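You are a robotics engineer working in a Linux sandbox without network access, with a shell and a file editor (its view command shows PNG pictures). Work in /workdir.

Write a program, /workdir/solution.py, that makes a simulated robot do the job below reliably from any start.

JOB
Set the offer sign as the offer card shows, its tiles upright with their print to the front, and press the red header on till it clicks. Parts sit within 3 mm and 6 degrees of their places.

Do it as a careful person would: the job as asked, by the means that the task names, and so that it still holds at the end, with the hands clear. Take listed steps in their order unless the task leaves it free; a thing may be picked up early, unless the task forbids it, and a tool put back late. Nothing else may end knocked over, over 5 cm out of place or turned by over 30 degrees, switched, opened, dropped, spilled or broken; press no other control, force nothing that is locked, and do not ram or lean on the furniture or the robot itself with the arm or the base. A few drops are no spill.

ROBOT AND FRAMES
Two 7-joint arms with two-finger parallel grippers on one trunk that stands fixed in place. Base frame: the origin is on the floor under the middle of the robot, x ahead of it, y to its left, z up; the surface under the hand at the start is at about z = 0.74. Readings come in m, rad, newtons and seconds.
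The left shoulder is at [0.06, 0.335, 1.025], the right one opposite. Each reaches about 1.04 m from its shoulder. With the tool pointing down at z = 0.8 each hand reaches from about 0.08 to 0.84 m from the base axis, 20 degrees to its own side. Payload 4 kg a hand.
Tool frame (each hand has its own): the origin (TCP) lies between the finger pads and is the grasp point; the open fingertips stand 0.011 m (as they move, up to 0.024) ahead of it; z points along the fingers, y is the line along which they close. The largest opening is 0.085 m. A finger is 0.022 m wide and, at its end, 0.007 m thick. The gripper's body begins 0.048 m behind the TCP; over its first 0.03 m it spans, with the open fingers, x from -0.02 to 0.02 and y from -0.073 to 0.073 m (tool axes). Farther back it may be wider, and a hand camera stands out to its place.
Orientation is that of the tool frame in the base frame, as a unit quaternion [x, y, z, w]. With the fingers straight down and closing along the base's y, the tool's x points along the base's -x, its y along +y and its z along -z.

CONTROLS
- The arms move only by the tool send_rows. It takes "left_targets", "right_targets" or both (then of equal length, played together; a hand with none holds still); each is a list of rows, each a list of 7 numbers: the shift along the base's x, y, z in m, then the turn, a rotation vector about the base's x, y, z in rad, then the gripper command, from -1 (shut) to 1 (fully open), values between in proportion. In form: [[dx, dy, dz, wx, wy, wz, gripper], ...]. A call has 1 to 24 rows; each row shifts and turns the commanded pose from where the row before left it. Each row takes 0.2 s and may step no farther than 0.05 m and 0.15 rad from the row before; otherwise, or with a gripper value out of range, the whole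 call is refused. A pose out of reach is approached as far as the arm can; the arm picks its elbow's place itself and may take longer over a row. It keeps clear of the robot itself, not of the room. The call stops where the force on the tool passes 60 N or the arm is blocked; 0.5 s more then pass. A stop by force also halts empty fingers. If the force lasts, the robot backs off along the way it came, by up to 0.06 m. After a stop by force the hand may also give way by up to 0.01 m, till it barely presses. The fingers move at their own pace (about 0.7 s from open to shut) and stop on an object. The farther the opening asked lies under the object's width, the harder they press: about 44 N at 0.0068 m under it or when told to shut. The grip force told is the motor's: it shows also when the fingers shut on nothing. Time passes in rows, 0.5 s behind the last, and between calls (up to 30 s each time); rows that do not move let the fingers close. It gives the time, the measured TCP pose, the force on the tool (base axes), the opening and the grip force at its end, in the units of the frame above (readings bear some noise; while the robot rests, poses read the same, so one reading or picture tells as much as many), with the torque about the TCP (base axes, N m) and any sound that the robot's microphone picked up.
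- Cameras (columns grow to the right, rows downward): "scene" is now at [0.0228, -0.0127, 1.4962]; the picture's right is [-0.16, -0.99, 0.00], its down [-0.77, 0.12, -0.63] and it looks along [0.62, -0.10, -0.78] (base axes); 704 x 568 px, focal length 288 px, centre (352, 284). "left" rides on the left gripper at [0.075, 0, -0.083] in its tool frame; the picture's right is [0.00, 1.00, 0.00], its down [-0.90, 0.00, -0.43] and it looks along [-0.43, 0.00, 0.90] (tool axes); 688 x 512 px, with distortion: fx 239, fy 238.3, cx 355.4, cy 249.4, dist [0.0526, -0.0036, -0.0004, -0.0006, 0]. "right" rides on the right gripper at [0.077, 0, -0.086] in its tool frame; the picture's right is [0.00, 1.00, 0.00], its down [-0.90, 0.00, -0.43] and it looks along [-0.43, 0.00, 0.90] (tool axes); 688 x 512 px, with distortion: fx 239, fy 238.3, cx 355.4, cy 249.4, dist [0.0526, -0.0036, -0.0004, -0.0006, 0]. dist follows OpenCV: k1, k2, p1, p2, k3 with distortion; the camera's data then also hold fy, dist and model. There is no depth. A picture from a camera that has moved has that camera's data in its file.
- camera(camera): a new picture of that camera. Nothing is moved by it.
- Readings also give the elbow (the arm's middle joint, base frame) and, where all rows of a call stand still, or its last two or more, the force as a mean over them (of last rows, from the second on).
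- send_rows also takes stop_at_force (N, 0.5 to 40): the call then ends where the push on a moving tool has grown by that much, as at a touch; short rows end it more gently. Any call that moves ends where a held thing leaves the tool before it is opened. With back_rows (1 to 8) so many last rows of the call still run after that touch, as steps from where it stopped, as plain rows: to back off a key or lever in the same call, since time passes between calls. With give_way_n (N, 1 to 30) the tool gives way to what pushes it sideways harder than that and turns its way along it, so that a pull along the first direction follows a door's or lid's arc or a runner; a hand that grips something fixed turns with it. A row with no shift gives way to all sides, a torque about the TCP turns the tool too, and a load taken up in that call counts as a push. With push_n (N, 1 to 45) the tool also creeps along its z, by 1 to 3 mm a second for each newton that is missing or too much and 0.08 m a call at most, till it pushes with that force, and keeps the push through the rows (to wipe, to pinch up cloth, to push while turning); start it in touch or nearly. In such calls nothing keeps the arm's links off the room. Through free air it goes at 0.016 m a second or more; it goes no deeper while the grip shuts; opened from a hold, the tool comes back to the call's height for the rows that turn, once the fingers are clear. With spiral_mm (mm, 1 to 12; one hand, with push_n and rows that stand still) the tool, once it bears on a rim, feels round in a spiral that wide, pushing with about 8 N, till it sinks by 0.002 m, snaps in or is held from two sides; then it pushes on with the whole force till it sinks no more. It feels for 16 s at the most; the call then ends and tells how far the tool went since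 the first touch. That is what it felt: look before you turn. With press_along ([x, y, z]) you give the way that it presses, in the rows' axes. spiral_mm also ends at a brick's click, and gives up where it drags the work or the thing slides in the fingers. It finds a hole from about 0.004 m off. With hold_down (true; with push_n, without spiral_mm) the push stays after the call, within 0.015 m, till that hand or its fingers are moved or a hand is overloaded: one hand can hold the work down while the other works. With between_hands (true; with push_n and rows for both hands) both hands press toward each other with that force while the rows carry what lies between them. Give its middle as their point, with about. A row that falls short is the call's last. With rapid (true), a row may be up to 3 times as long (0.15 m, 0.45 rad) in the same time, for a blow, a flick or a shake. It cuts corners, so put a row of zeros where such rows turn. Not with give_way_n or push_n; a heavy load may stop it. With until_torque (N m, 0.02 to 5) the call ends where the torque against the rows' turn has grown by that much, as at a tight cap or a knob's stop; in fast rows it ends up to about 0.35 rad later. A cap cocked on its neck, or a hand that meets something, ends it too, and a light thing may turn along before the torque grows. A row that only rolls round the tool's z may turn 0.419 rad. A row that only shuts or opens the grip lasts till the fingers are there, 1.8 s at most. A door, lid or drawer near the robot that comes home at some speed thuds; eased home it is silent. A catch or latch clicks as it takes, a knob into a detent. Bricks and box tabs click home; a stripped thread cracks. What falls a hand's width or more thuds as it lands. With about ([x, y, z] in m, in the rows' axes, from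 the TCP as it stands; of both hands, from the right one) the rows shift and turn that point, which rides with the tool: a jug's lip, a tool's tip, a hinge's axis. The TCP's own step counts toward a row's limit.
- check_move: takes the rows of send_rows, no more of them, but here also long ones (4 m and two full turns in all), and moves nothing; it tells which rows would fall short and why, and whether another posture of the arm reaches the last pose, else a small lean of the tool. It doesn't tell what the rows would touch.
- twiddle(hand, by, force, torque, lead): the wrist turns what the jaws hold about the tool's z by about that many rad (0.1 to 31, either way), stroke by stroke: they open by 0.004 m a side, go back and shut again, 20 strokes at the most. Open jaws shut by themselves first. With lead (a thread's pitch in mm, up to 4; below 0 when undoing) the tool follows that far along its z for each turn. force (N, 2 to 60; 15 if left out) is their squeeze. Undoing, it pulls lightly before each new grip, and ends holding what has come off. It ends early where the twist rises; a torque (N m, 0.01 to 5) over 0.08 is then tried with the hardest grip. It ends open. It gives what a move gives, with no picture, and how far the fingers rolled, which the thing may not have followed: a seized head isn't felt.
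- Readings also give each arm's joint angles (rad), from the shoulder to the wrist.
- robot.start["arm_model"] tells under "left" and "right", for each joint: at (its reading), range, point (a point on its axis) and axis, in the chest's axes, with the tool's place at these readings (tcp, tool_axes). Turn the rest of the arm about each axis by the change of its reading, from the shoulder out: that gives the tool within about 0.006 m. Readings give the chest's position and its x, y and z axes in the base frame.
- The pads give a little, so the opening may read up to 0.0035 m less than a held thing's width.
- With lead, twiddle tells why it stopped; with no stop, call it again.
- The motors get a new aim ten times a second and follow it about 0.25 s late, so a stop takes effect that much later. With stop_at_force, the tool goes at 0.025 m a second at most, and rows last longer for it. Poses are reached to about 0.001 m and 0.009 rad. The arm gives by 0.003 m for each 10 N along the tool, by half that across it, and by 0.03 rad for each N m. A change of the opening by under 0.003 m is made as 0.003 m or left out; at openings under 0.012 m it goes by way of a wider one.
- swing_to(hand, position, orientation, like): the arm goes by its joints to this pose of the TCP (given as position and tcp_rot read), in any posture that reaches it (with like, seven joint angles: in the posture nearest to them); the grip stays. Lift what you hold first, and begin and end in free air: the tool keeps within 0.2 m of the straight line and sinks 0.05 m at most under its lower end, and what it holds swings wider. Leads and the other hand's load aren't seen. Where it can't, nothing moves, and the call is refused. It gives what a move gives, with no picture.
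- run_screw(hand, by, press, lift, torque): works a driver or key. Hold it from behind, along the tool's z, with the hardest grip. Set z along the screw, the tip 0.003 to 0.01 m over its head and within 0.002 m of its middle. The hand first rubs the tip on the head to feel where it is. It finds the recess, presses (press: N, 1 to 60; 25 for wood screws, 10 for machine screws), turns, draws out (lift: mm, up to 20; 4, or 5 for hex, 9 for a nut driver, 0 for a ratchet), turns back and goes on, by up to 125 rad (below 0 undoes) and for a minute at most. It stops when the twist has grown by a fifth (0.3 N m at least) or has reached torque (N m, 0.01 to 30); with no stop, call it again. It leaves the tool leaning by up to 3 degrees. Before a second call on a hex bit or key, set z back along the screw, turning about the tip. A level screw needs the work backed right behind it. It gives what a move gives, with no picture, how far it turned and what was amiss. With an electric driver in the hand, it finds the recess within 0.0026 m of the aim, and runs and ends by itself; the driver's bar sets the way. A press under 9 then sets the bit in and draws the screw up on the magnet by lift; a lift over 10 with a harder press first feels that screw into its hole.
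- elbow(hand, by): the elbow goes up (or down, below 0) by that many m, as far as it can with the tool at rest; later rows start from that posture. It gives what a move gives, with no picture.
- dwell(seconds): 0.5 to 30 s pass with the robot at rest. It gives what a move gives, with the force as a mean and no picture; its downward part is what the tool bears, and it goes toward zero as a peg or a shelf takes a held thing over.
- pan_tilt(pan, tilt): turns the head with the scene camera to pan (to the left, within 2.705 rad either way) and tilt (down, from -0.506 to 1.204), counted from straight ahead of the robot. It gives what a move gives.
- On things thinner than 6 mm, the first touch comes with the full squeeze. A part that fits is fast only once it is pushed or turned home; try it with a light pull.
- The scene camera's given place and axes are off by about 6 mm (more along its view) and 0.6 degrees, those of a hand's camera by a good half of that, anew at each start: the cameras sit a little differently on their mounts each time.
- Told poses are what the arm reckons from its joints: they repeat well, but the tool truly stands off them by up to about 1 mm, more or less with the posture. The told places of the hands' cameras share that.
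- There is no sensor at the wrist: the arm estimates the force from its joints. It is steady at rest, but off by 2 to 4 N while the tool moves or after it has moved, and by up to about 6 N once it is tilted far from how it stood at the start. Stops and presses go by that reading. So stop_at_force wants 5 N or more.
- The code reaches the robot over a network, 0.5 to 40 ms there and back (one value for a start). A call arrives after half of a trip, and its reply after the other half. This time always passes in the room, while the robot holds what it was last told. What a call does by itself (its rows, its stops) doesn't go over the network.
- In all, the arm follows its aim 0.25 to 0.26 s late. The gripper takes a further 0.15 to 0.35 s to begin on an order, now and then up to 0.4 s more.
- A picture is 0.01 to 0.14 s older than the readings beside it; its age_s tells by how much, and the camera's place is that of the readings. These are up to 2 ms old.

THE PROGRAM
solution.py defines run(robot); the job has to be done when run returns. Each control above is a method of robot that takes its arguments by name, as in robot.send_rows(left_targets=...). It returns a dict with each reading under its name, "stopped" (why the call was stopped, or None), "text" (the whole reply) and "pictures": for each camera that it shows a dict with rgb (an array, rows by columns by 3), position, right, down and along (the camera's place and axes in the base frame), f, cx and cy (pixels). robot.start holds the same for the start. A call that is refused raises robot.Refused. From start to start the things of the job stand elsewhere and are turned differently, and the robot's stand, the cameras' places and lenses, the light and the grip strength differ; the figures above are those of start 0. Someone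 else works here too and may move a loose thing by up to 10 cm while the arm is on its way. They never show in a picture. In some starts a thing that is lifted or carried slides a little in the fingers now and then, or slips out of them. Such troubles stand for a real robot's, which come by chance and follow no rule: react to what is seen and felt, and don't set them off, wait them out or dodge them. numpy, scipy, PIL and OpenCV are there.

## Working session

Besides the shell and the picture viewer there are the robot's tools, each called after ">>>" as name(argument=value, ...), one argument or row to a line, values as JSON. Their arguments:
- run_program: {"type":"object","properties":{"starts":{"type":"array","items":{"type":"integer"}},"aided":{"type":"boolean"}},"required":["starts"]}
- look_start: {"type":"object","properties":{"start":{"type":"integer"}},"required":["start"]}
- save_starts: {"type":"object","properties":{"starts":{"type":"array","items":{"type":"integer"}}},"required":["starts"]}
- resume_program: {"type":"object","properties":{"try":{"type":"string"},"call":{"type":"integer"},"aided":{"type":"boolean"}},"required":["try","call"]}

Start 0 reads:
time: 0.0
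left_position: [0.4259, 0.1735, 1.1095]
left_tcp_rot: [0.0, 1.0, 0.0, 0.0]
left_force: [0.0, 0.0, 0.0]
left_moment: [0.0, 0.0, 0.0]
left_finger_gap: 0.0852
left_grip_force: 0.1
left_joint angles: [0.07, 0.229, -0.433, 1.417, 0.096, 1.517, 2.644]
left_elbow: [0.1531, 0.3288, 1.4351]
right_position: [0.4158, -0.1959, 1.0997]
right_tcp_rot: [0.0, 1.0, 0.0, 0.0]
right_force: [0.0, 0.0, 0.0]
right_moment: [0.0, 0.0, 0.0]
right_finger_gap: 0.0852
right_grip_force: 0.0
right_joint angles: [-0.501, 0.377, -1.241, 1.482, 0.354, 1.534, 2.412]
right_elbow: [0.186, -0.41, 1.4178]
chest position: [-0.0001, -0.0001, 1.0247]
chest axes: [[1.0, 0.0, 0.0], [0.0, 1.0, 0.0], [0.0, 0.0, 1.0]]
head pan, tilt: [-0.159, 0.888]
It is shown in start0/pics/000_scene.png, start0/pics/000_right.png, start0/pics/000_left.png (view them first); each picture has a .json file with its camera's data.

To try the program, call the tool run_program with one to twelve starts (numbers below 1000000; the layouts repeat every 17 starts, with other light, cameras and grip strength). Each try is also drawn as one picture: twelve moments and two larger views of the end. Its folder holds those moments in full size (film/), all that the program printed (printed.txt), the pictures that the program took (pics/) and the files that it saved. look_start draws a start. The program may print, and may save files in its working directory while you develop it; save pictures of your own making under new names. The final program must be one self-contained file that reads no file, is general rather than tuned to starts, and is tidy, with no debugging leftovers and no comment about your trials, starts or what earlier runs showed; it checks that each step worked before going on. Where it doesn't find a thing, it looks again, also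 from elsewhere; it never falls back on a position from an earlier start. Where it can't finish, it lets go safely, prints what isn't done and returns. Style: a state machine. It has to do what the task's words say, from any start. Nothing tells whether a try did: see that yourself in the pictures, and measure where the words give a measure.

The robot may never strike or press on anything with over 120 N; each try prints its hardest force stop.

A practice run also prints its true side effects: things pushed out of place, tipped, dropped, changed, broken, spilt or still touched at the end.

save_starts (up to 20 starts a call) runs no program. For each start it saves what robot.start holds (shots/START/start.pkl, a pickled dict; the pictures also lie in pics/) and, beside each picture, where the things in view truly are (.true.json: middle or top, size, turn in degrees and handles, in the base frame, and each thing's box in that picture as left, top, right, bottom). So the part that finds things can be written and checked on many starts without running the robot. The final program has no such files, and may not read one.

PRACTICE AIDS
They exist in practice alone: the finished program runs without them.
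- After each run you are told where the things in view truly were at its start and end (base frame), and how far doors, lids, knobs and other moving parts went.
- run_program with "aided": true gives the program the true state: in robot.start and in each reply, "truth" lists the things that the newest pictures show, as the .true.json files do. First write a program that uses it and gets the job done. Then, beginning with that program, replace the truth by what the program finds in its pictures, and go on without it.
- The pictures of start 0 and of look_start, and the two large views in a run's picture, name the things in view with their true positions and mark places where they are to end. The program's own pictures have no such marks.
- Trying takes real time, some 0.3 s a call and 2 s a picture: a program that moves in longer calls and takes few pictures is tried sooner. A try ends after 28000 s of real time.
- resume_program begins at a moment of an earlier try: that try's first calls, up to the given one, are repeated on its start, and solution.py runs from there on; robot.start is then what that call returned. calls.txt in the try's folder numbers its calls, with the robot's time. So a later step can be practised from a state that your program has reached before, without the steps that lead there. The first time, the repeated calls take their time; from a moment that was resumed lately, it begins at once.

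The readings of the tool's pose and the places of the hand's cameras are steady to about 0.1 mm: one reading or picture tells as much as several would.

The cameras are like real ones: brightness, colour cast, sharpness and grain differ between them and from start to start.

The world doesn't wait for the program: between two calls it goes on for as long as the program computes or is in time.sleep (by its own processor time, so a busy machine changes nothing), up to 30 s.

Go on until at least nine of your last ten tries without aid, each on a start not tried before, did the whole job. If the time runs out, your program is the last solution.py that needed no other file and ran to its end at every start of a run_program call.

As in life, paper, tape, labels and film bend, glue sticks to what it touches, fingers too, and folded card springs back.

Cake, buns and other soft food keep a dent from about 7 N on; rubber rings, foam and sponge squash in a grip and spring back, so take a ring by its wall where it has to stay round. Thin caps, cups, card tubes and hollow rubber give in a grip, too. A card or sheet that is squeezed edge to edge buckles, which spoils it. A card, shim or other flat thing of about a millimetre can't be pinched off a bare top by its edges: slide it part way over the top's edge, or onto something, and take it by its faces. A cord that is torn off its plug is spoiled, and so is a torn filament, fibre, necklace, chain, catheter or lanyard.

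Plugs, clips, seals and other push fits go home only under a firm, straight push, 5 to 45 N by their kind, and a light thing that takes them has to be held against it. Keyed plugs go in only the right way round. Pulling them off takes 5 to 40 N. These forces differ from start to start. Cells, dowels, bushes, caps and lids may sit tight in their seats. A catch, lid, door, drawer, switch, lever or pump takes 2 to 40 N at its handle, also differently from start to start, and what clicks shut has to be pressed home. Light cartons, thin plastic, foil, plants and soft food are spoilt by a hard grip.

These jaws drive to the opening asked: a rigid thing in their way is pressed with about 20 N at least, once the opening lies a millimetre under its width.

```bash
cd /workdir; ls -laR . | head -50; cat start0/pics/*.json; nproc; free -g; python3 -c "import cv2, scipy, numpy; print(cv2.__version__, scipy.__version__, numpy.__version__)"
```

```text
.:
total 16
drwxr-xr-x  4 agent agent 4096 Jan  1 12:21 .
drwxr-xr-x 22 root  root  4096 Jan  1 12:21 ..
drwxr-xr-x  2 agent agent 4096 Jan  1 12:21 pics
drwxr-xr-x  3 agent agent 4096 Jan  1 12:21 start0

./pics:
total 8
drwxr-xr-x 2 agent agent 4096 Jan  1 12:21 .
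drwxr-xr-x 4 agent agent 4096 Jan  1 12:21 ..

./start0:
total 12
drwxr-xr-x 3 agent agent 4096 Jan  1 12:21 .
drwxr-xr-x 4 agent agent 4096 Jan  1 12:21 ..
drwxr-xr-x 2 agent agent 4096 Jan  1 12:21 pics

./start0/pics:
total 1360
drwxr-xr-x 2 agent agent   4096 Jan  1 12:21 .
drwxr-xr-x 3 agent agent   4096 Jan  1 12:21 ..
-rw-r--r-- 1 agent agent    275 Jan  1  1970 000_left.json
-rw-r--r-- 1 agent agent 429499 Jan  1  1970 000_left.png
-rw-r--r-- 1 agent agent    270 Jan  1  1970 000_right.json
-rw-r--r-- 1 agent agent 392996 Jan  1  1970 000_right.png
-rw-r--r-- 1 agent agent    200 Jan  1  1970 000_scene.json
-rw-r--r-- 1 agent agent 545700 Jan  1  1970 000_scene.png
{"position": [0.351, 0.1731, 1.1923], "right": [0.0005, 1.0, -0.0001], "down": [0.9019, -0.0004, 0.4318], "along": [0.4318, -0.0002, -0.9019], "f": 239.0, "cx": 355.4, "cy": 249.4, "fy": 238.3, "dist": [0.0526, -0.0036, -0.0004, -0.0006, 0], "model": "radial", "age_s": 0.04}{"position": [0.3395, -0.195, 1.1857], "right": [-0.0003, 1.0, 0.0005], "down": [0.9023, 0.0, 0.431], "along": [0.431, 0.0006, -0.9023], "f": 239.0, "cx": 355.4, "cy": 249.4, "fy": 238.3, "dist": [0.0526, -0.0036, -0.0004, -0.0006, 0], "model": "radial", "age_s": 0.024}{"position": [0.0228, -0.0127, 1.4962], "right": [-0.1586, -0.9873, 0.0], "down": [-0.7661, 0.1231, -0.6308], "along": [0.6229, -0.1001, -0.7759], "f": 287.7, "cx": 352.0, "cy": 284.0, "age_s": 0.032}2
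               total        used        free      shared  buff/cache   available
Mem:               3           0           3           0           0           3
Swap:              0           0           0
4.12.0 1.16.1 2.3.5
```

View /workdir/start0/pics/000_scene.png

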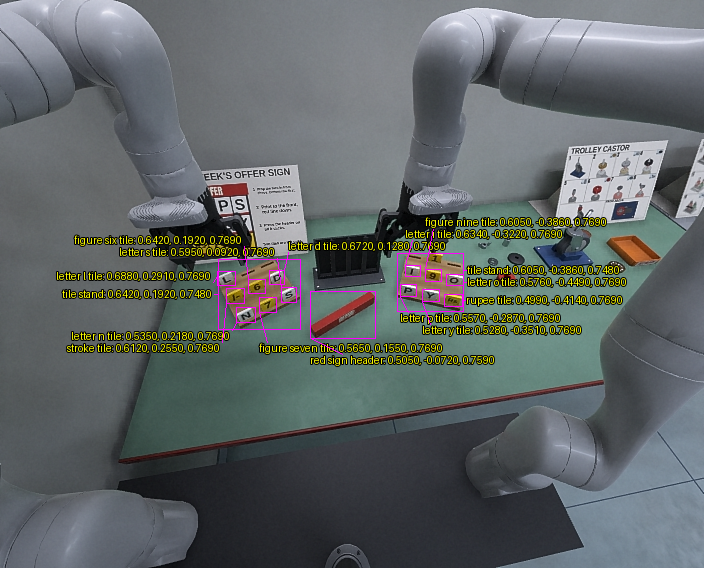

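View /workdir/start0/pics/000_right.png

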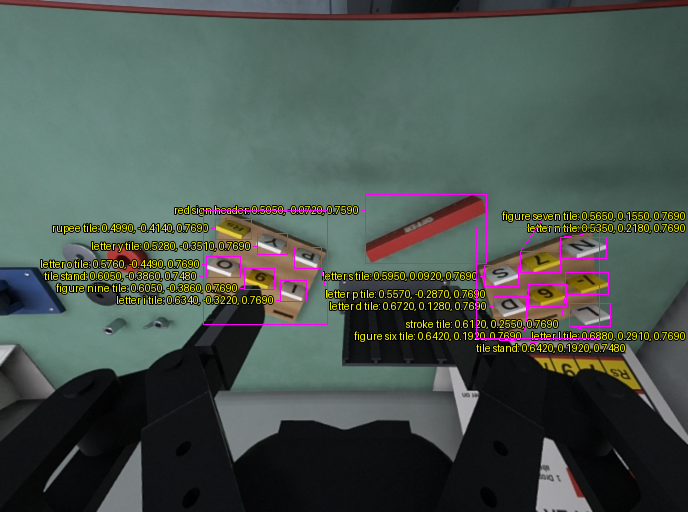

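View /workdir/start0/pics/000_left.png

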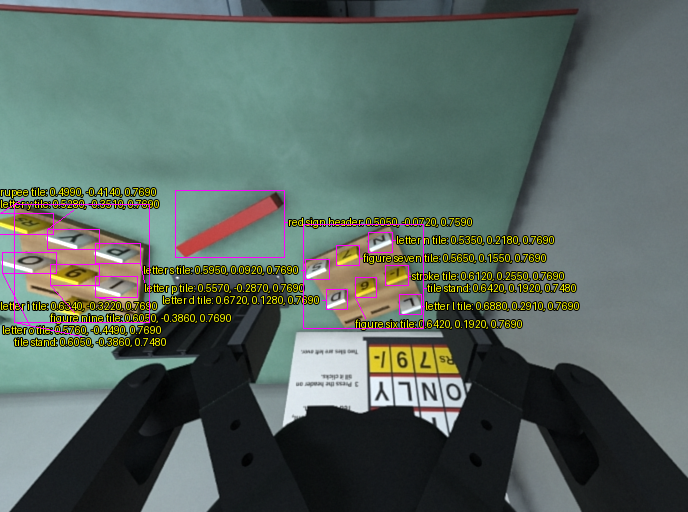

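>>> save_starts(
  starts=[0,1,2,3,4,5,6,7,8,9,10,11,12,13,14,15,16],
)

```text
shots/0: start.pkl, pics/000_scene.true.json, pics/000_right.true.json, pics/000_left.true.json
shots/1: start.pkl, pics/000_scene.true.json, pics/000_right.true.json, pics/000_left.true.json
shots/2: start.pkl, pics/000_scene.true.json, pics/000_right.true.json, pics/000_left.true.json
shots/3: start.pkl, pics/000_scene.true.json, pics/000_right.true.json, pics/000_left.true.json
shots/4: start.pkl, pics/000_scene.true.json, pics/000_right.true.json, pics/000_left.true.json
shots/5: start.pkl, pics/000_scene.true.json, pics/000_right.true.json, pics/000_left.true.json
shots/6: start.pkl, pics/000_scene.true.json, pics/000_right.true.json, pics/000_left.true.json
shots/7: start.pkl, pics/000_scene.true.json, pics/000_right.true.json, pics/000_left.true.json
shots/8: start.pkl, pics/000_scene.true.json, pics/000_right.true.json, pics/000_left.true.json
shots/9: start.pkl, pics/000_scene.true.json, pics/000_right.true.json, pics/000_left.true.json
shots/10: start.pkl, pics/000_scene.true.json, pics/000_right.true.json, pics/000_left.true.json
shots/11: start.pkl, pics/000_scene.true.json, pics/000_right.true.json, pics/000_left.true.json
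shots/12: start.pkl, pics/000_scene.true.json, pics/000_right.true.json, pics/000_left.true.json
shots/13: start.pkl, pics/000_scene.true.json, pics/000_right.true.json, pics/000_left.true.json
shots/14: start.pkl, pics/000_scene.true.json, pics/000_right.true.json, pics/000_left.true.json
shots/15: start.pkl, pics/000_scene.true.json, pics/000_right.true.json, pics/000_left.true.json
shots/16: start.pkl, pics/000_scene.true.json, pics/000_right.true.json, pics/000_left.true.json
```

```bash
cd /workdir; ls -R shots/0; cat shots/0/pics/000_scene.true.json; echo; python3 -c "
import pickle
s=pickle.load(open('shots/0/start.pkl','rb'))
for k,v in s.items():
    if k!='pictures': print(k, repr(v))
print({k:{a:(b if a!='rgb' else b.shape) for a,b in v.items()} for k,v in s['pictures'].items()})
"; fc-list | head -30; pip list 2>/dev/null
```

```text
shots/0:
pics
start.pkl

shots/0/pics:
000_left.json
000_left.png
000_left.true.json
000_right.json
000_right.png
000_right.true.json
000_scene.json
000_scene.png
000_scene.true.json
{"time_s": 0.0, "things": [{"name": "letter n tile", "centre": [0.535, 0.218, 0.769], "size": [0.044, 0.008, 0.046], "yaw": -65.0, "tilt": 0, "foot_top_z": [0.746, 0.792], "box": [236, 307, 255, 322]}, {"name": "figure seven tile", "centre": [0.565, 0.155, 0.769], "size": [0.044, 0.008, 0.046], "yaw": -65.0, "tilt": 0, "foot_top_z": [0.746, 0.792], "box": [259, 297, 276, 312]}, {"name": "letter s tile", "centre": [0.595, 0.092, 0.769], "size": [0.044, 0.008, 0.046], "yaw": -65.0, "tilt": 0, "foot_top_z": [0.746, 0.792], "box": [281, 287, 296, 302]}, {"name": "stroke tile", "centre": [0.612, 0.255, 0.769], "size": [0.044, 0.008, 0.046], "yaw": -65.0, "tilt": 0, "foot_top_z": [0.746, 0.792], "box": [226, 288, 244, 303]}, {"name": "letter d tile", "centre":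 [0.672, 0.128, 0.769], "size": [0.044, 0.008, 0.046], "yaw": -65.0, "tilt": 0, "foot_top_z": [0.746, 0.792], "box": [269, 270, 284, 284]}, {"name": "letter l tile", "centre": [0.688, 0.291, 0.769], "size": [0.044, 0.008, 0.046], "yaw": -65.0, "tilt": 0, "foot_top_z": [0.746, 0.792], "box": [217, 271, 235, 285]}, {"name": "letter p tile", "centre": [0.557, -0.287, 0.769], "size": [0.044, 0.008, 0.046], "yaw": -114.0, "tilt": 0, "foot_top_z": [0.746, 0.792], "box": [400, 284, 416, 296]}, {"name": "letter y tile", "centre": [0.528, -0.351, 0.769], "size": [0.044, 0.008, 0.046], "yaw": -114.0, "tilt": 0, "foot_top_z": [0.746, 0.792], "box": [422, 289, 439, 301]}, {"name": "rupee tile", "centre": [0.499, -0.414, 0.769], "size": [0.044, 0.008, 0.046], "yaw": -114.0, "tilt": 0, "foot_top_z": [0.746, 0.792], "box": [444, 294, 462, 306]}, {"name": "letter i tile", "centre": [0.634, -0.322, 0.769], "size": [0.044, 0.008, 0.046], "yaw": -114.0, "tilt": 0, "foot_top_z": [0.746, 0.792], "box": [405, 265, 420, 276]}, {"name": "figure nine tile", "centre": [0.605, -0.386, 0.769], "size": [0.044, 0.008, 0.046], "yaw": -114.0, "tilt": 0, "foot_top_z": [0.746, 0.792], "box": [425, 269, 441, 281]}, {"name": "letter o tile", "centre": [0.576, -0.449, 0.769], "size": [0.044, 0.008, 0.046], "yaw": -114.0, "tilt": 0, "foot_top_z": [0.746, 0.792], "box": [446, 274, 463, 285]}, {"name": "red sign header", "centre": [0.505, -0.072, 0.759], "size": [0.22, 0.026, 0.038], "yaw": -63.0, "tilt": 0, "foot_top_z": [0.74, 0.778], "box": [310, 291, 375, 338]}, {"name": "figure six tile", "centre": [0.642, 0.192, 0.769], "size": [0.044, 0.008, 0.046], "yaw": -65.0, "tilt": 0, "foot_top_z": [0.746, 0.792], "box": [248, 279, 265, 293]}, {"name": "tile stand", "centre": [0.642, 0.192, 0.748], "size": [0.2, 0.2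, 0.016], "yaw": -65.0, "tilt": 0, "foot_top_z": [0.74, 0.756], "box": [218, 259, 300, 329]}, {"name": "tile stand", "centre": [0.605, -0.386, 0.748], "size": [0.2, 0.2, 0.016], "yaw": -114.0, "tilt": 0, "foot_top_z": [0.74, 0.756], "box": [397, 253, 463, 311]}]}
stopped None
text 'time: 0.0\nleft_position: [0.4259, 0.1735, 1.1095]\nleft_tcp_rot: [0.0, 1.0, 0.0, 0.0]\nleft_force: [0.0, 0.0, 0.0]\nleft_moment: [0.0, 0.0, 0.0]\nleft_finger_gap: 0.0852\nleft_grip_force: 0.1\nleft_joint angles: [0.07, 0.229, -0.433, 1.417, 0.096, 1.517, 2.644]\nleft_elbow: [0.1531, 0.3288, 1.4351]\nright_position: [0.4158, -0.1959, 1.0997]\nright_tcp_rot: [0.0, 1.0, 0.0, 0.0]\nright_force: [0.0, 0.0, 0.0]\nright_moment: [0.0, 0.0, 0.0]\nright_finger_gap: 0.0852\nright_grip_force: 0.0\nright_joint angles: [-0.501, 0.377, -1.241, 1.482, 0.354, 1.534, 2.412]\nright_elbow: [0.186, -0.41, 1.4178]\nchest position: [-0.0001, -0.0001, 1.0247]\nchest axes: [[1.0, 0.0, 0.0], [0.0, 1.0, 0.0], [0.0, 0.0, 1.0]]\nhead pan, tilt: [-0.159, 0.888]'
time 0.0
left_position [0.4259, 0.1735, 1.1095]
left_tcp_rot [0.0, 1.0, 0.0, 0.0]
left_force [0.0, 0.0, 0.0]
left_moment [0.0, 0.0, 0.0]
left_finger_gap 0.0852
left_grip_force 0.1
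left_joint angles [0.07, 0.229, -0.433, 1.417, 0.096, 1.517, 2.644]
left_elbow [0.1531, 0.3288, 1.4351]
right_position [0.4158, -0.1959, 1.0997]
right_tcp_rot [0.0, 1.0, 0.0, 0.0]
right_force [0.0, 0.0, 0.0]
right_moment [0.0, 0.0, 0.0]
right_finger_gap 0.0852
right_grip_force 0.0
right_joint angles [-0.501, 0.377, -1.241, 1.482, 0.354, 1.534, 2.412]
right_elbow [0.186, -0.41, 1.4178]
chest position [-0.0001, -0.0001, 1.0247]
chest axes [[1.0, 0.0, 0.0], [0.0, 1.0, 0.0], [0.0, 0.0, 1.0]]
head pan, tilt [-0.159, 0.888]
arm_model {'left': {'at': [0.07051, 0.22846, -0.43232, 1.41668, 0.09529, 1.51617, 2.64417], 'range': [[-3.05433, 3.05433], [-2.19911, 2.19911], [-3.05433, 3.05433], [0.03491, 2.53073], [-3.05433, 3.05433], [-2.04204, 2.04204], [-3.05433, 3.05433]], 'point': [[0.06, 0.33, -0.1284], [0.0604, 0.3354, 0.0], [0.1084, 0.3384, 0.2049], [0.1529, 0.3294, 0.4104], [0.3327, 0.2244, 0.3998], [0.4256, 0.1737, 0.3942], [0.4256, 0.1735, 0.2267]], 'axis': [[0.0, 0.0, -1.0], [0.0704, 0.9975, 0.0], [0.226, -0.016, 0.974], [0.471, 0.877, -0.0949], [0.8773, -0.477, -0.0537], [0.4777, 0.8785, 0.0], [0.0008, -0.0004, -1.0]], 'slides': [False, False, False, False, False, False, False], 'tcp': [0.4258, 0.1734, 0.0847], 'tool_axes': [[-1.0, 0.0007, -0.0008], [0.0007, 1.0, -0.0004], [0.0008, -0.0004, -1.0]]}, 'right': {'at': [-0.50108, 0.37629, -1.24075, 1.48126, 0.35465, 1.53502, 2.41187], 'range': [[-3.05433, 3.05433], [-2.19911, 2.19911], [-3.05433, 3.05433], [0.03491, 2.53073], [-3.05433, 3.05433], [-2.04204, 2.04204], [-3.05433, 3.05433]], 'point': [[0.06, -0.33, -0.1284], [0.0574, -0.3347, 0.0], [0.1222, -0.3775, 0.1957], [0.186, -0.4101, 0.3935], [0.3374, -0.2667, 0.3884], [0.4161, -0.196, 0.3846], [0.416, -0.1957, 0.2172]], 'axis': [[0.0, 0.0, 1.0], [0.4805, 0.877, 0.0], [-0.3223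, 0.1766, -0.93], [-0.6159, 0.7069, 0.3477], [-0.7448, -0.6663, 0.0354], [-0.6667, 0.7453, 0.0006], [0.0001, -0.0007, 1.0]], 'slides': [False, False, False, False, False, False, False], 'tcp': [0.416, -0.1956, 0.0751], 'tool_axes': [[-1.0, 0.0, 0.0001], [0.0, 1.0, 0.0007], [-0.0001, 0.0007, -1.0]]}}
{'scene': {'position': array([ 0.0228, -0.0127,  1.4962]), 'right': array([-0.1586, -0.9873,  0.    ]), 'down': array([-0.7661,  0.1231, -0.6308]), 'along': array([ 0.6229, -0.1001, -0.7759]), 'f': 287.7, 'cx': 352.0, 'cy': 284.0, 'age_s': 0.032, 'rgb': (568, 704, 3)}, 'right': {'position': array([ 0.3395, -0.195 ,  1.1857]), 'right': array([-3.e-04,  1.e+00,  5.e-04]), 'down': array([0.9023, 0.    , 0.431 ]), 'along': array([ 4.310e-01,  6.000e-04, -9.023e-01]), 'f': 239.0, 'cx': 355.4, 'cy': 249.4, 'fy': 238.3, 'dist': array([ 0.0526, -0.0036, -0.0004, -0.0006,  0.    ]), 'model': 'radial', 'age_s': 0.024, 'rgb': (512, 688, 3)}, 'left': {'position': array([0.351 , 0.1731, 1.1923]), 'right': array([ 5.e-04,  1.e+00, -1.e-04]), 'down': array([ 9.019e-01, -4.000e-04,  4.318e-01]), 'along': array([ 4.318e-01, -2.000e-04, -9.019e-01]), 'f': 239.0, 'cx': 355.4, 'cy': 249.4, 'fy': 238.3, 'dist': array([ 0.0526, -0.0036, -0.0004, -0.0006,  0.    ]), 'model': 'radial', 'age_s': 0.04, 'rgb': (512, 688, 3)}}bash: fc-list: command not found
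```

View /workdir/pics/sheet0.png

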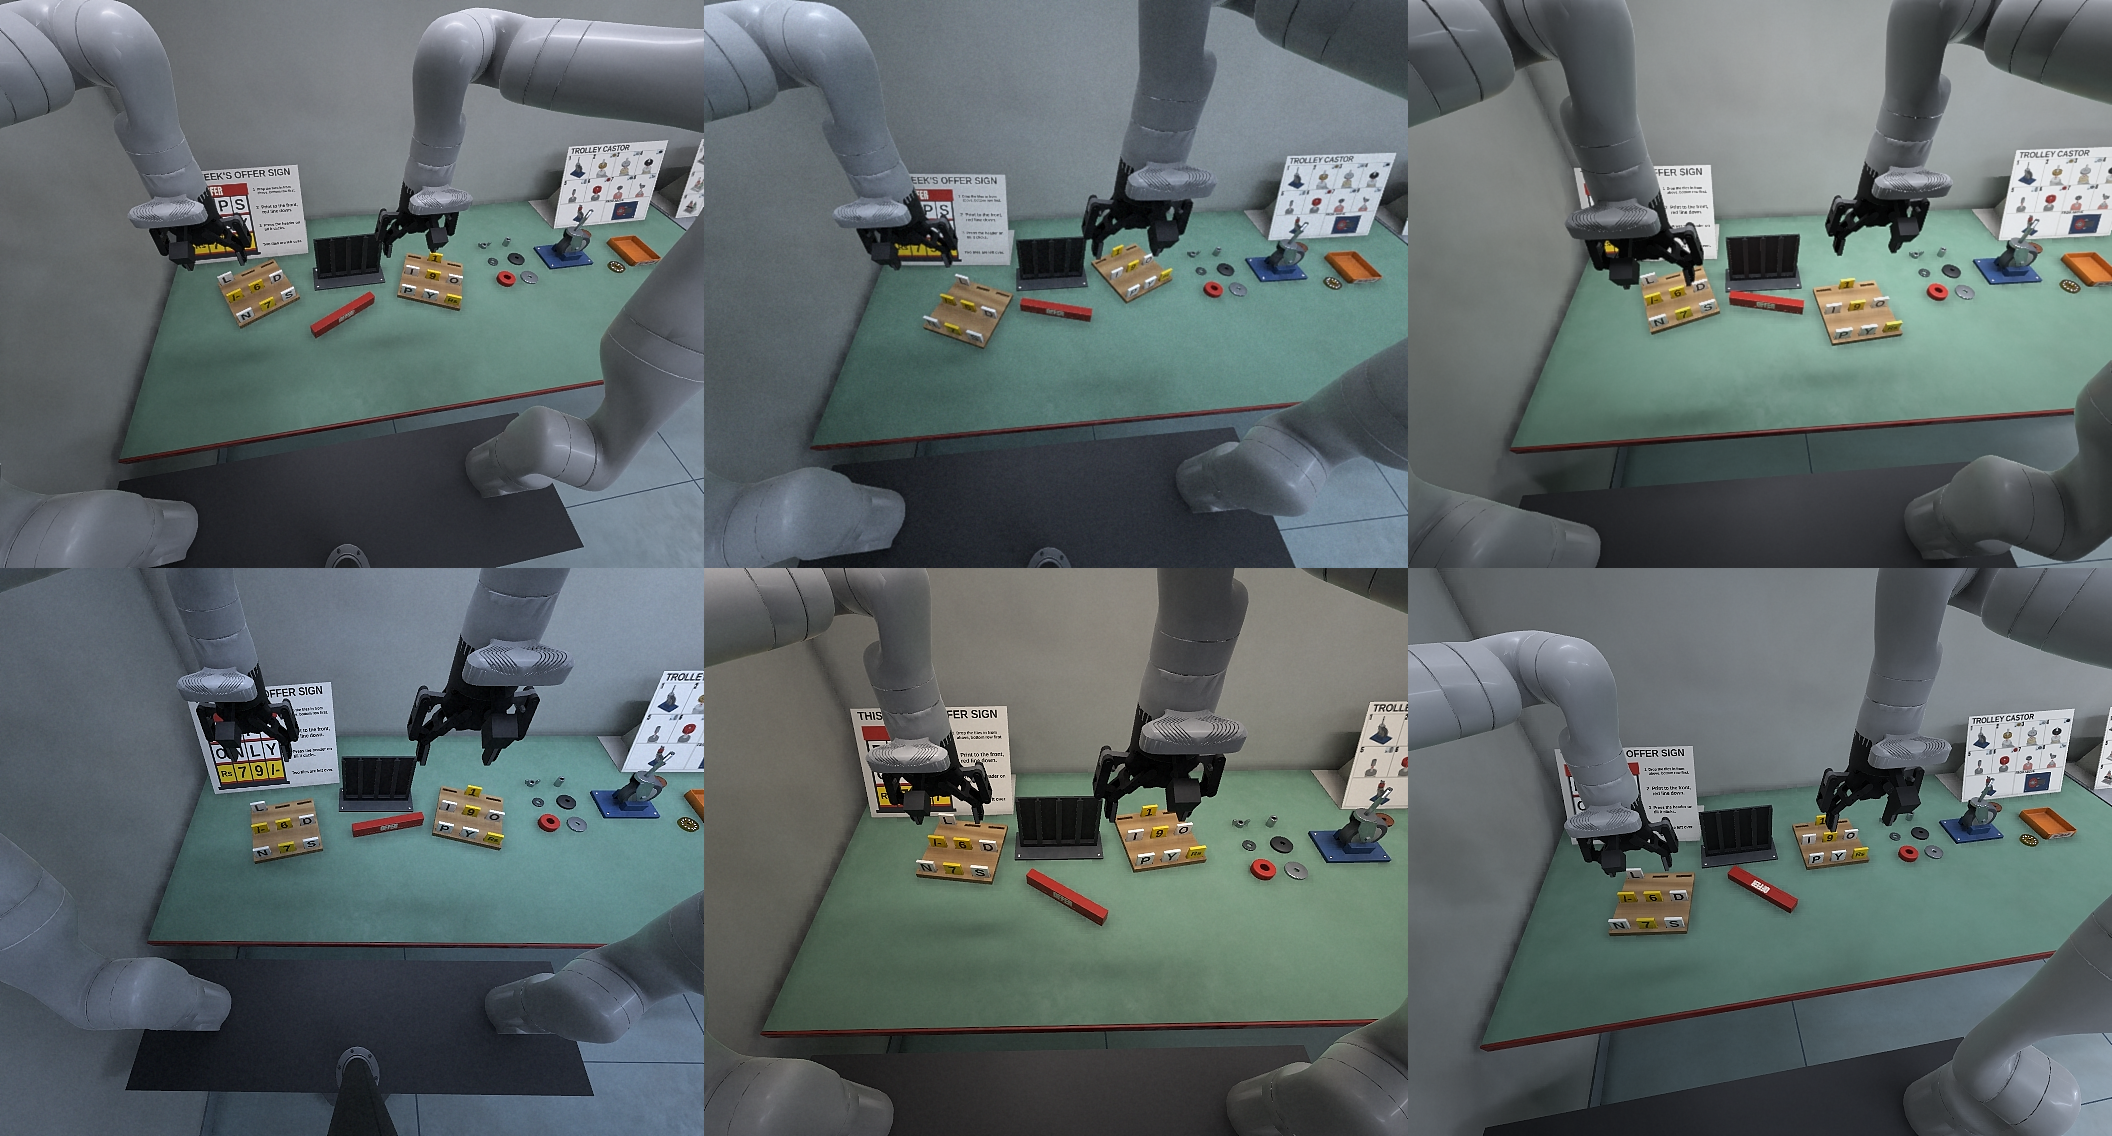

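View /workdir/pics/sheet1.png

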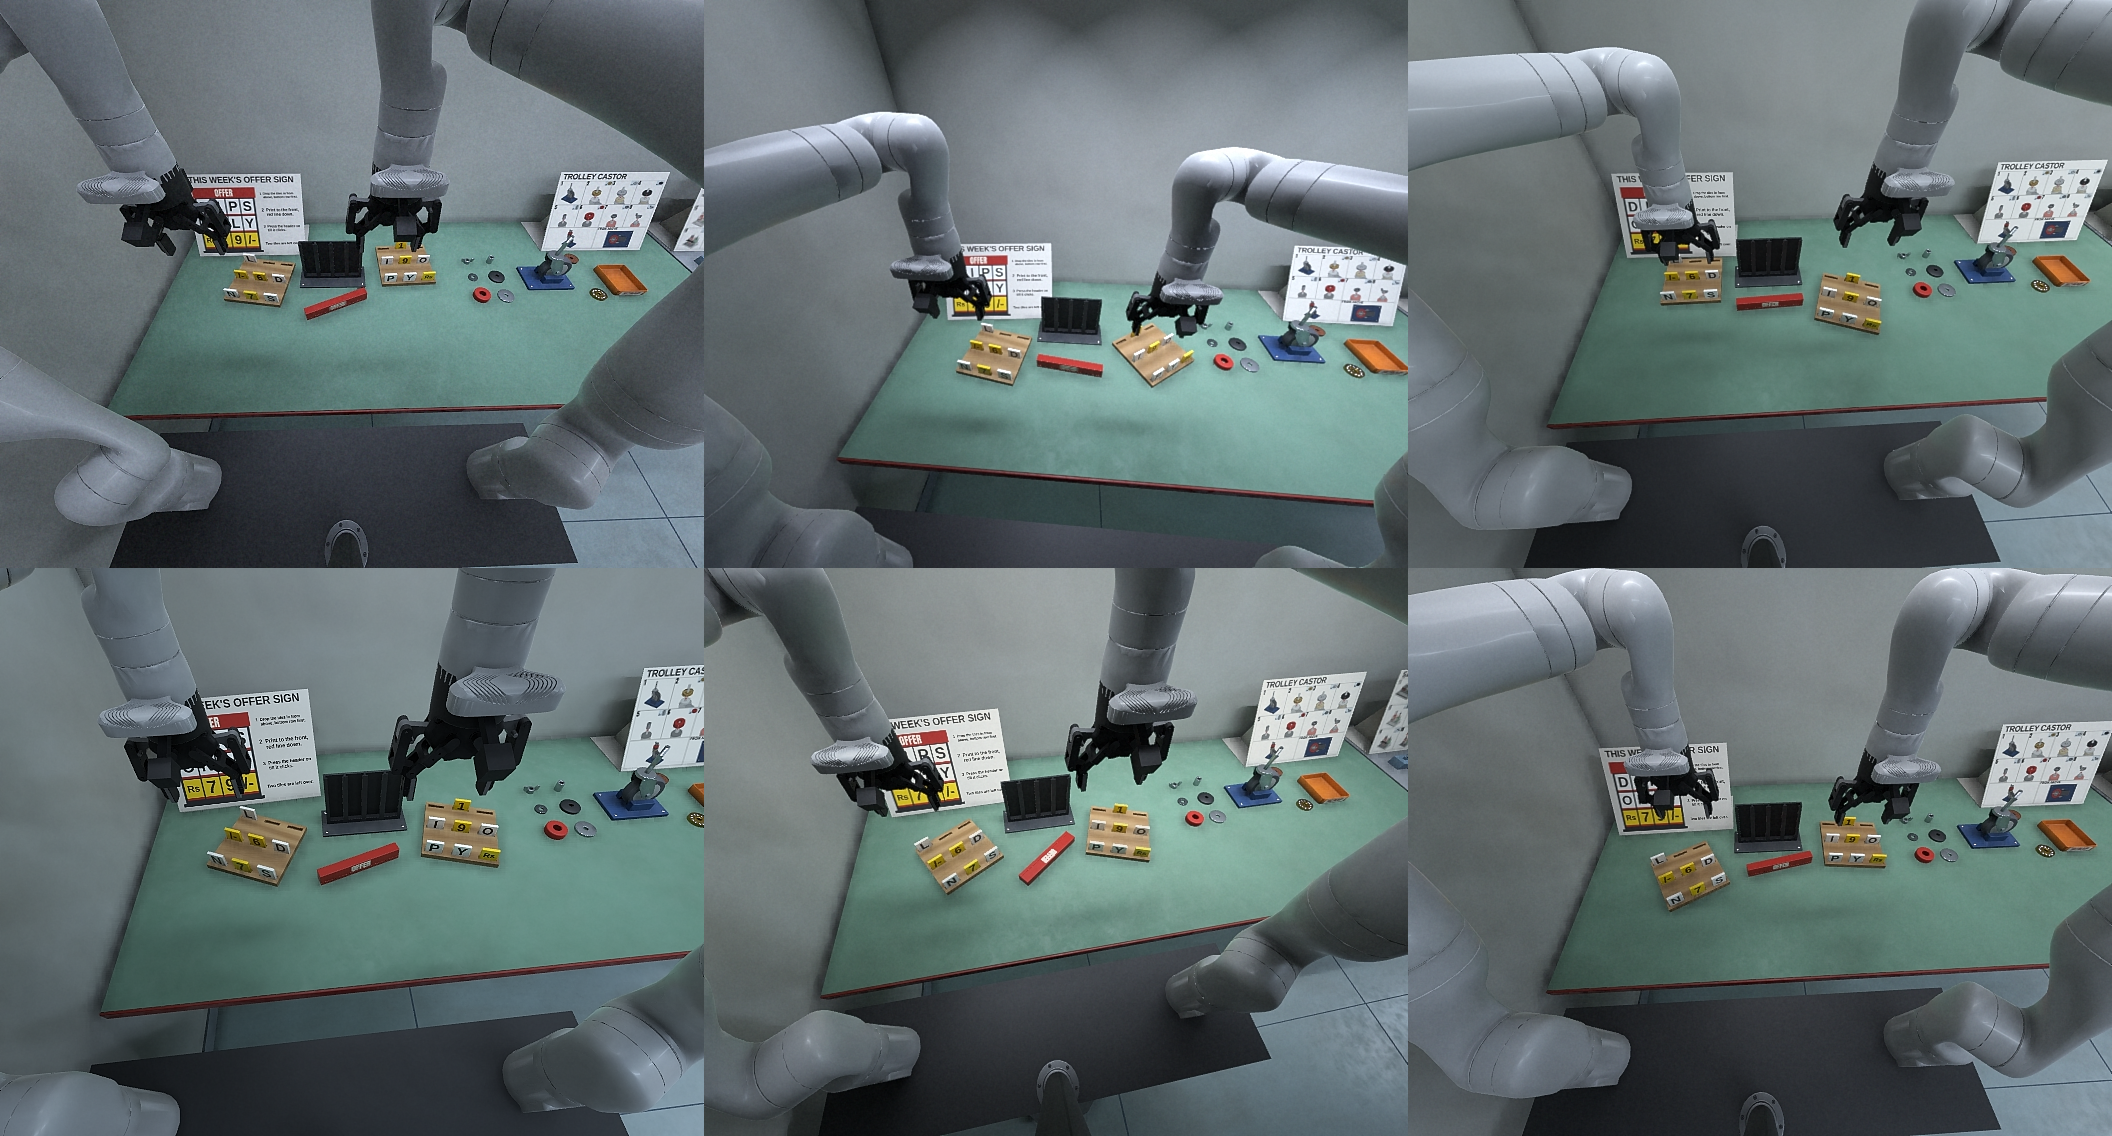

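View /workdir/pics/sheet2.png

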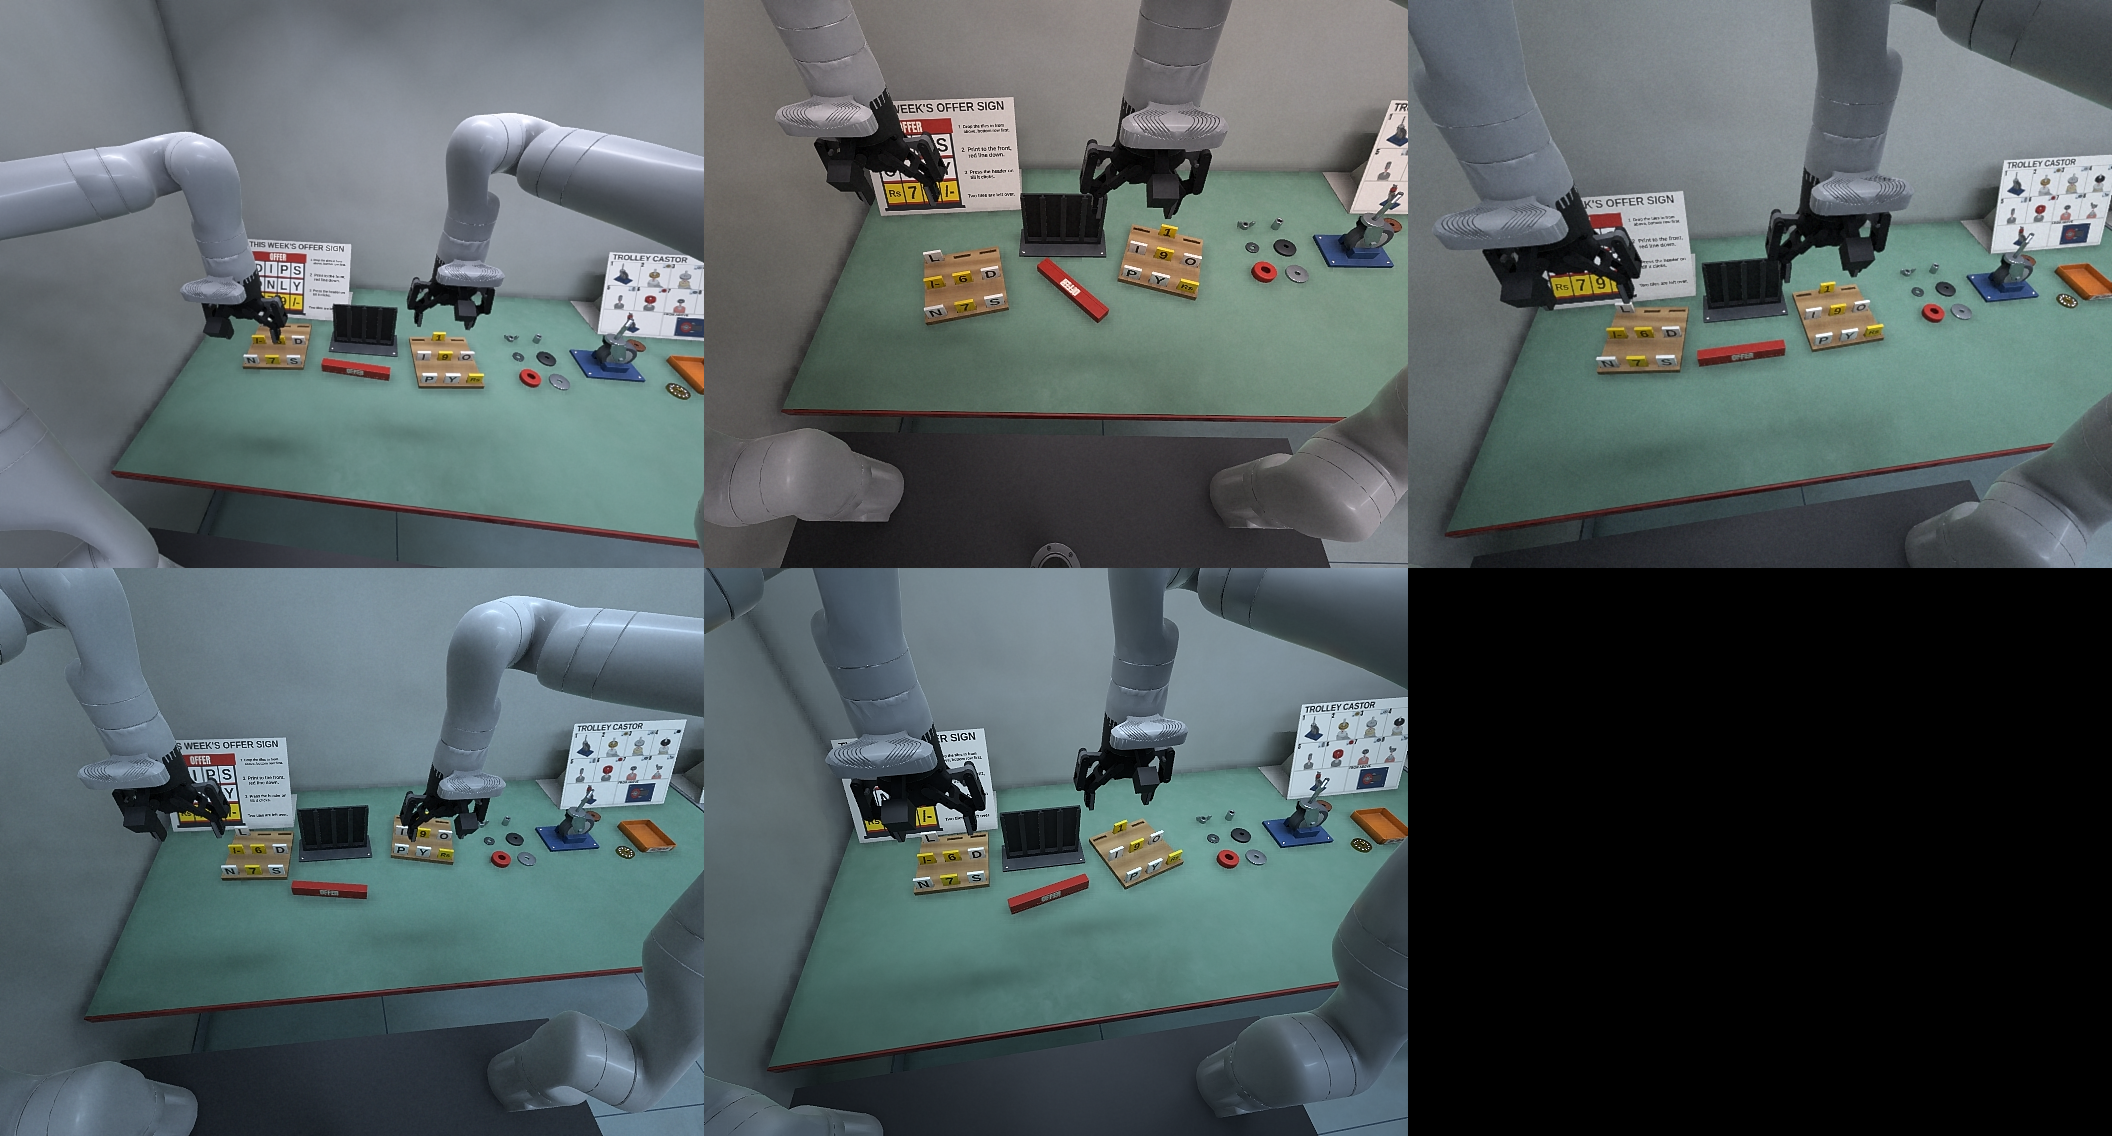

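```bash
cd /workdir; python3 -c "
import json,pickle
names=set()
for i in range(17):
    th={}
    for c in ['scene','left','right']:
        for t in json.load(open(f'shots/{i}/pics/000_{c}.true.json'))['things']:
            k=t['name']
            if k=='tile stand': k+=' L' if t['centre'][1]>-0.1 else ' R'
            th[k]=t; names.add(k)
    s=pickle.load(open(f'shots/{i}/start.pkl','rb'))
    print(i,[(k[-8:],th[k].get('centre'),th[k].get('yaw')) for k in th if 'stand' in k or 'header' in k or 'tile' not in k], s['left_position'], s['right_position'],s['pictures']['scene']['f'],s['pictures']['left']['f'],s['pictures']['left']['rgb'].shape)
print(names)
"
```

```text
0 [('n header', [0.505, -0.072, 0.759], -63.0), (' stand L', [0.642, 0.192, 0.748], -65.0), (' stand R', [0.605, -0.386, 0.748], -114.0)] [0.4259, 0.1735, 1.1095] [0.4158, -0.1959, 1.0997] 287.7 239.0 (512, 688, 3)
1 [('n header', [0.525, -0.063, 0.759], -105.0), (' stand L', [0.549, 0.201, 0.748], -114.0)] [0.4141, 0.1988, 1.1058] [0.3435, -0.1539, 1.1799] 286.9 239.0 (512, 688, 3)
2 [('n header', [0.608, -0.063, 0.759], -103.0), (' stand R', [0.569, -0.32, 0.748], -85.0)] [0.3547, 0.126, 1.1505] [0.4093, -0.2091, 1.1467] 321.0 239.0 (512, 688, 3)
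3 [('n header', [0.557, -0.093, 0.759], -78.0), (' stand L', [0.547, 0.221, 0.748], -77.0)] [0.4263, 0.1729, 1.1387] [0.3509, -0.1366, 1.1992] 296.0 239.0 (512, 688, 3)
4 [('n header', [0.493, -0.023, 0.759], -125.0), (' stand L', [0.656, 0.248, 0.748], -98.0)] [0.4265, 0.1715, 1.1004] [0.3575, -0.1174, 1.1706] 358.1 239.0 (512, 688, 3)
5 [('n header', [0.606, -0.107, 0.753], -134.0), (' stand L', [0.611, 0.193, 0.748], -97.0)] [0.4395, 0.1357, 1.076] [0.397, -0.2317, 1.1653] 327.7 239.0 (512, 688, 3)
6 [('n header', [0.538, 0.025, 0.759], -68.0)] [0.3787, 0.262, 1.1675] [0.3675, -0.0808, 1.1816] 262.5 239.0 (512, 688, 3)
7 [('n header', [0.563, -0.013, 0.759], -97.0), (' stand R', [0.649, -0.305, 0.748], -56.0), (' stand L', [0.601, 0.245, 0.748], -100.0)] [0.4019, 0.2234, 1.1414] [0.4185, -0.1911, 1.1055] 267.5 239.0 (512, 688, 3)
8 [('n header', [0.541, -0.057, 0.759], -87.0), (' stand L', [0.658, 0.208, 0.748], -89.0), (' stand R', [0.537, -0.323, 0.748], -109.0)] [0.4388, 0.1365, 1.076] [0.401, -0.2236, 1.1468] 271.8 239.0 (512, 688, 3)
9 [('n header', [0.557, -0.078, 0.759], -72.0)] [0.429, 0.1651, 1.1459] [0.3414, -0.1578, 1.2014] 353.6 239.0 (512, 688, 3)
10 [('n header', [0.496, -0.066, 0.753], -51.0), (' stand L', [0.559, 0.207, 0.748], -59.0)] [0.416, 0.1957, 1.1128] [0.3446, -0.1511, 1.188] 282.2 239.0 (512, 688, 3)
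11 [('n header', [0.555, -0.092, 0.759], -78.0), (' stand L', [0.539, 0.206, 0.748], -63.0)] [0.4412, 0.1297, 1.1099] [0.4008, -0.2248, 1.1109] 273.2 239.0 (512, 688, 3)
12 [('n header', [0.595, 0.058, 0.759], -94.0)] [0.3916, 0.242, 1.1159] [0.4427, -0.124, 1.1338] 280.0 239.0 (512, 688, 3)
13 [('n header', [0.508, -0.032, 0.753], -136.0), (' stand L', [0.526, 0.243, 0.748], -77.0)] [0.3996, 0.2276, 1.1544] [0.3628, -0.0989, 1.1692] 350.9 239.0 (512, 688, 3)
14 [('n header', [0.501, -0.036, 0.759], -89.0)] [0.3406, 0.1601, 1.1819] [0.3504, -0.138, 1.1843] 335.7 239.0 (512, 688, 3)
15 [('n header', [0.542, 0.014, 0.759], -99.0)] [0.3997, 0.2276, 1.155] [0.4137, -0.199, 1.1002] 309.0 239.0 (512, 688, 3)
16 [('n header', [0.518, -0.061, 0.759], -76.0)] [0.3612, 0.1064, 1.183] [0.4268, -0.1708, 1.1462] 337.0 239.0 (512, 688, 3)
{'letter l tile', 'letter p tile', 'letter s tile', 'stroke tile', 'letter i tile', 'rupee tile', 'letter d tile', 'tile stand R', 'red sign header', 'letter o tile', 'tile stand L', 'figure six tile', 'figure seven tile', 'figure nine tile', 'letter y tile', 'letter n tile'}
```

>>> look_start(
  start=6,
)

```text
time: 0.0
left_position: [0.3787, 0.262, 1.1675]
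left_tcp_rot: [-0.001, 1.0, -0.001, 0.001]
left_force: [0.0, 0.0, 0.0]
left_moment: [0.0, 0.0, 0.0]
left_finger_gap: 0.0851
left_grip_force: 0.1
left_joint angles: [2.168, -0.52, 1.227, 1.466, 0.504, 1.829, 2.293]
left_elbow: [0.182, 0.4931, 1.3931]
right_position: [0.3675, -0.0808, 1.1816]
right_tcp_rot: [0.0, 1.0, 0.0, 0.0]
right_force: [0.0, 0.0, 0.0]
right_moment: [0.0, 0.0, 0.0]
right_finger_gap: 0.0851
right_grip_force: 0.0
right_joint angles: [0.634, 0.208, -0.059, 1.19, 0.012, 1.744, 2.452]
right_elbow: [0.1333, -0.2829, 1.4369]
chest position: [0.0001, 0.0, 1.0251]
chest axes: [[1.0, 0.0004, 0.0], [-0.0004, 1.0, 0.0], [0.0, 0.0, 1.0]]
head pan, tilt: [-0.021, 0.88]
pictures: runs/002_start6/pics/000_scene.png, runs/002_start6/pics/000_right.png, runs/002_start6/pics/000_left.png
```

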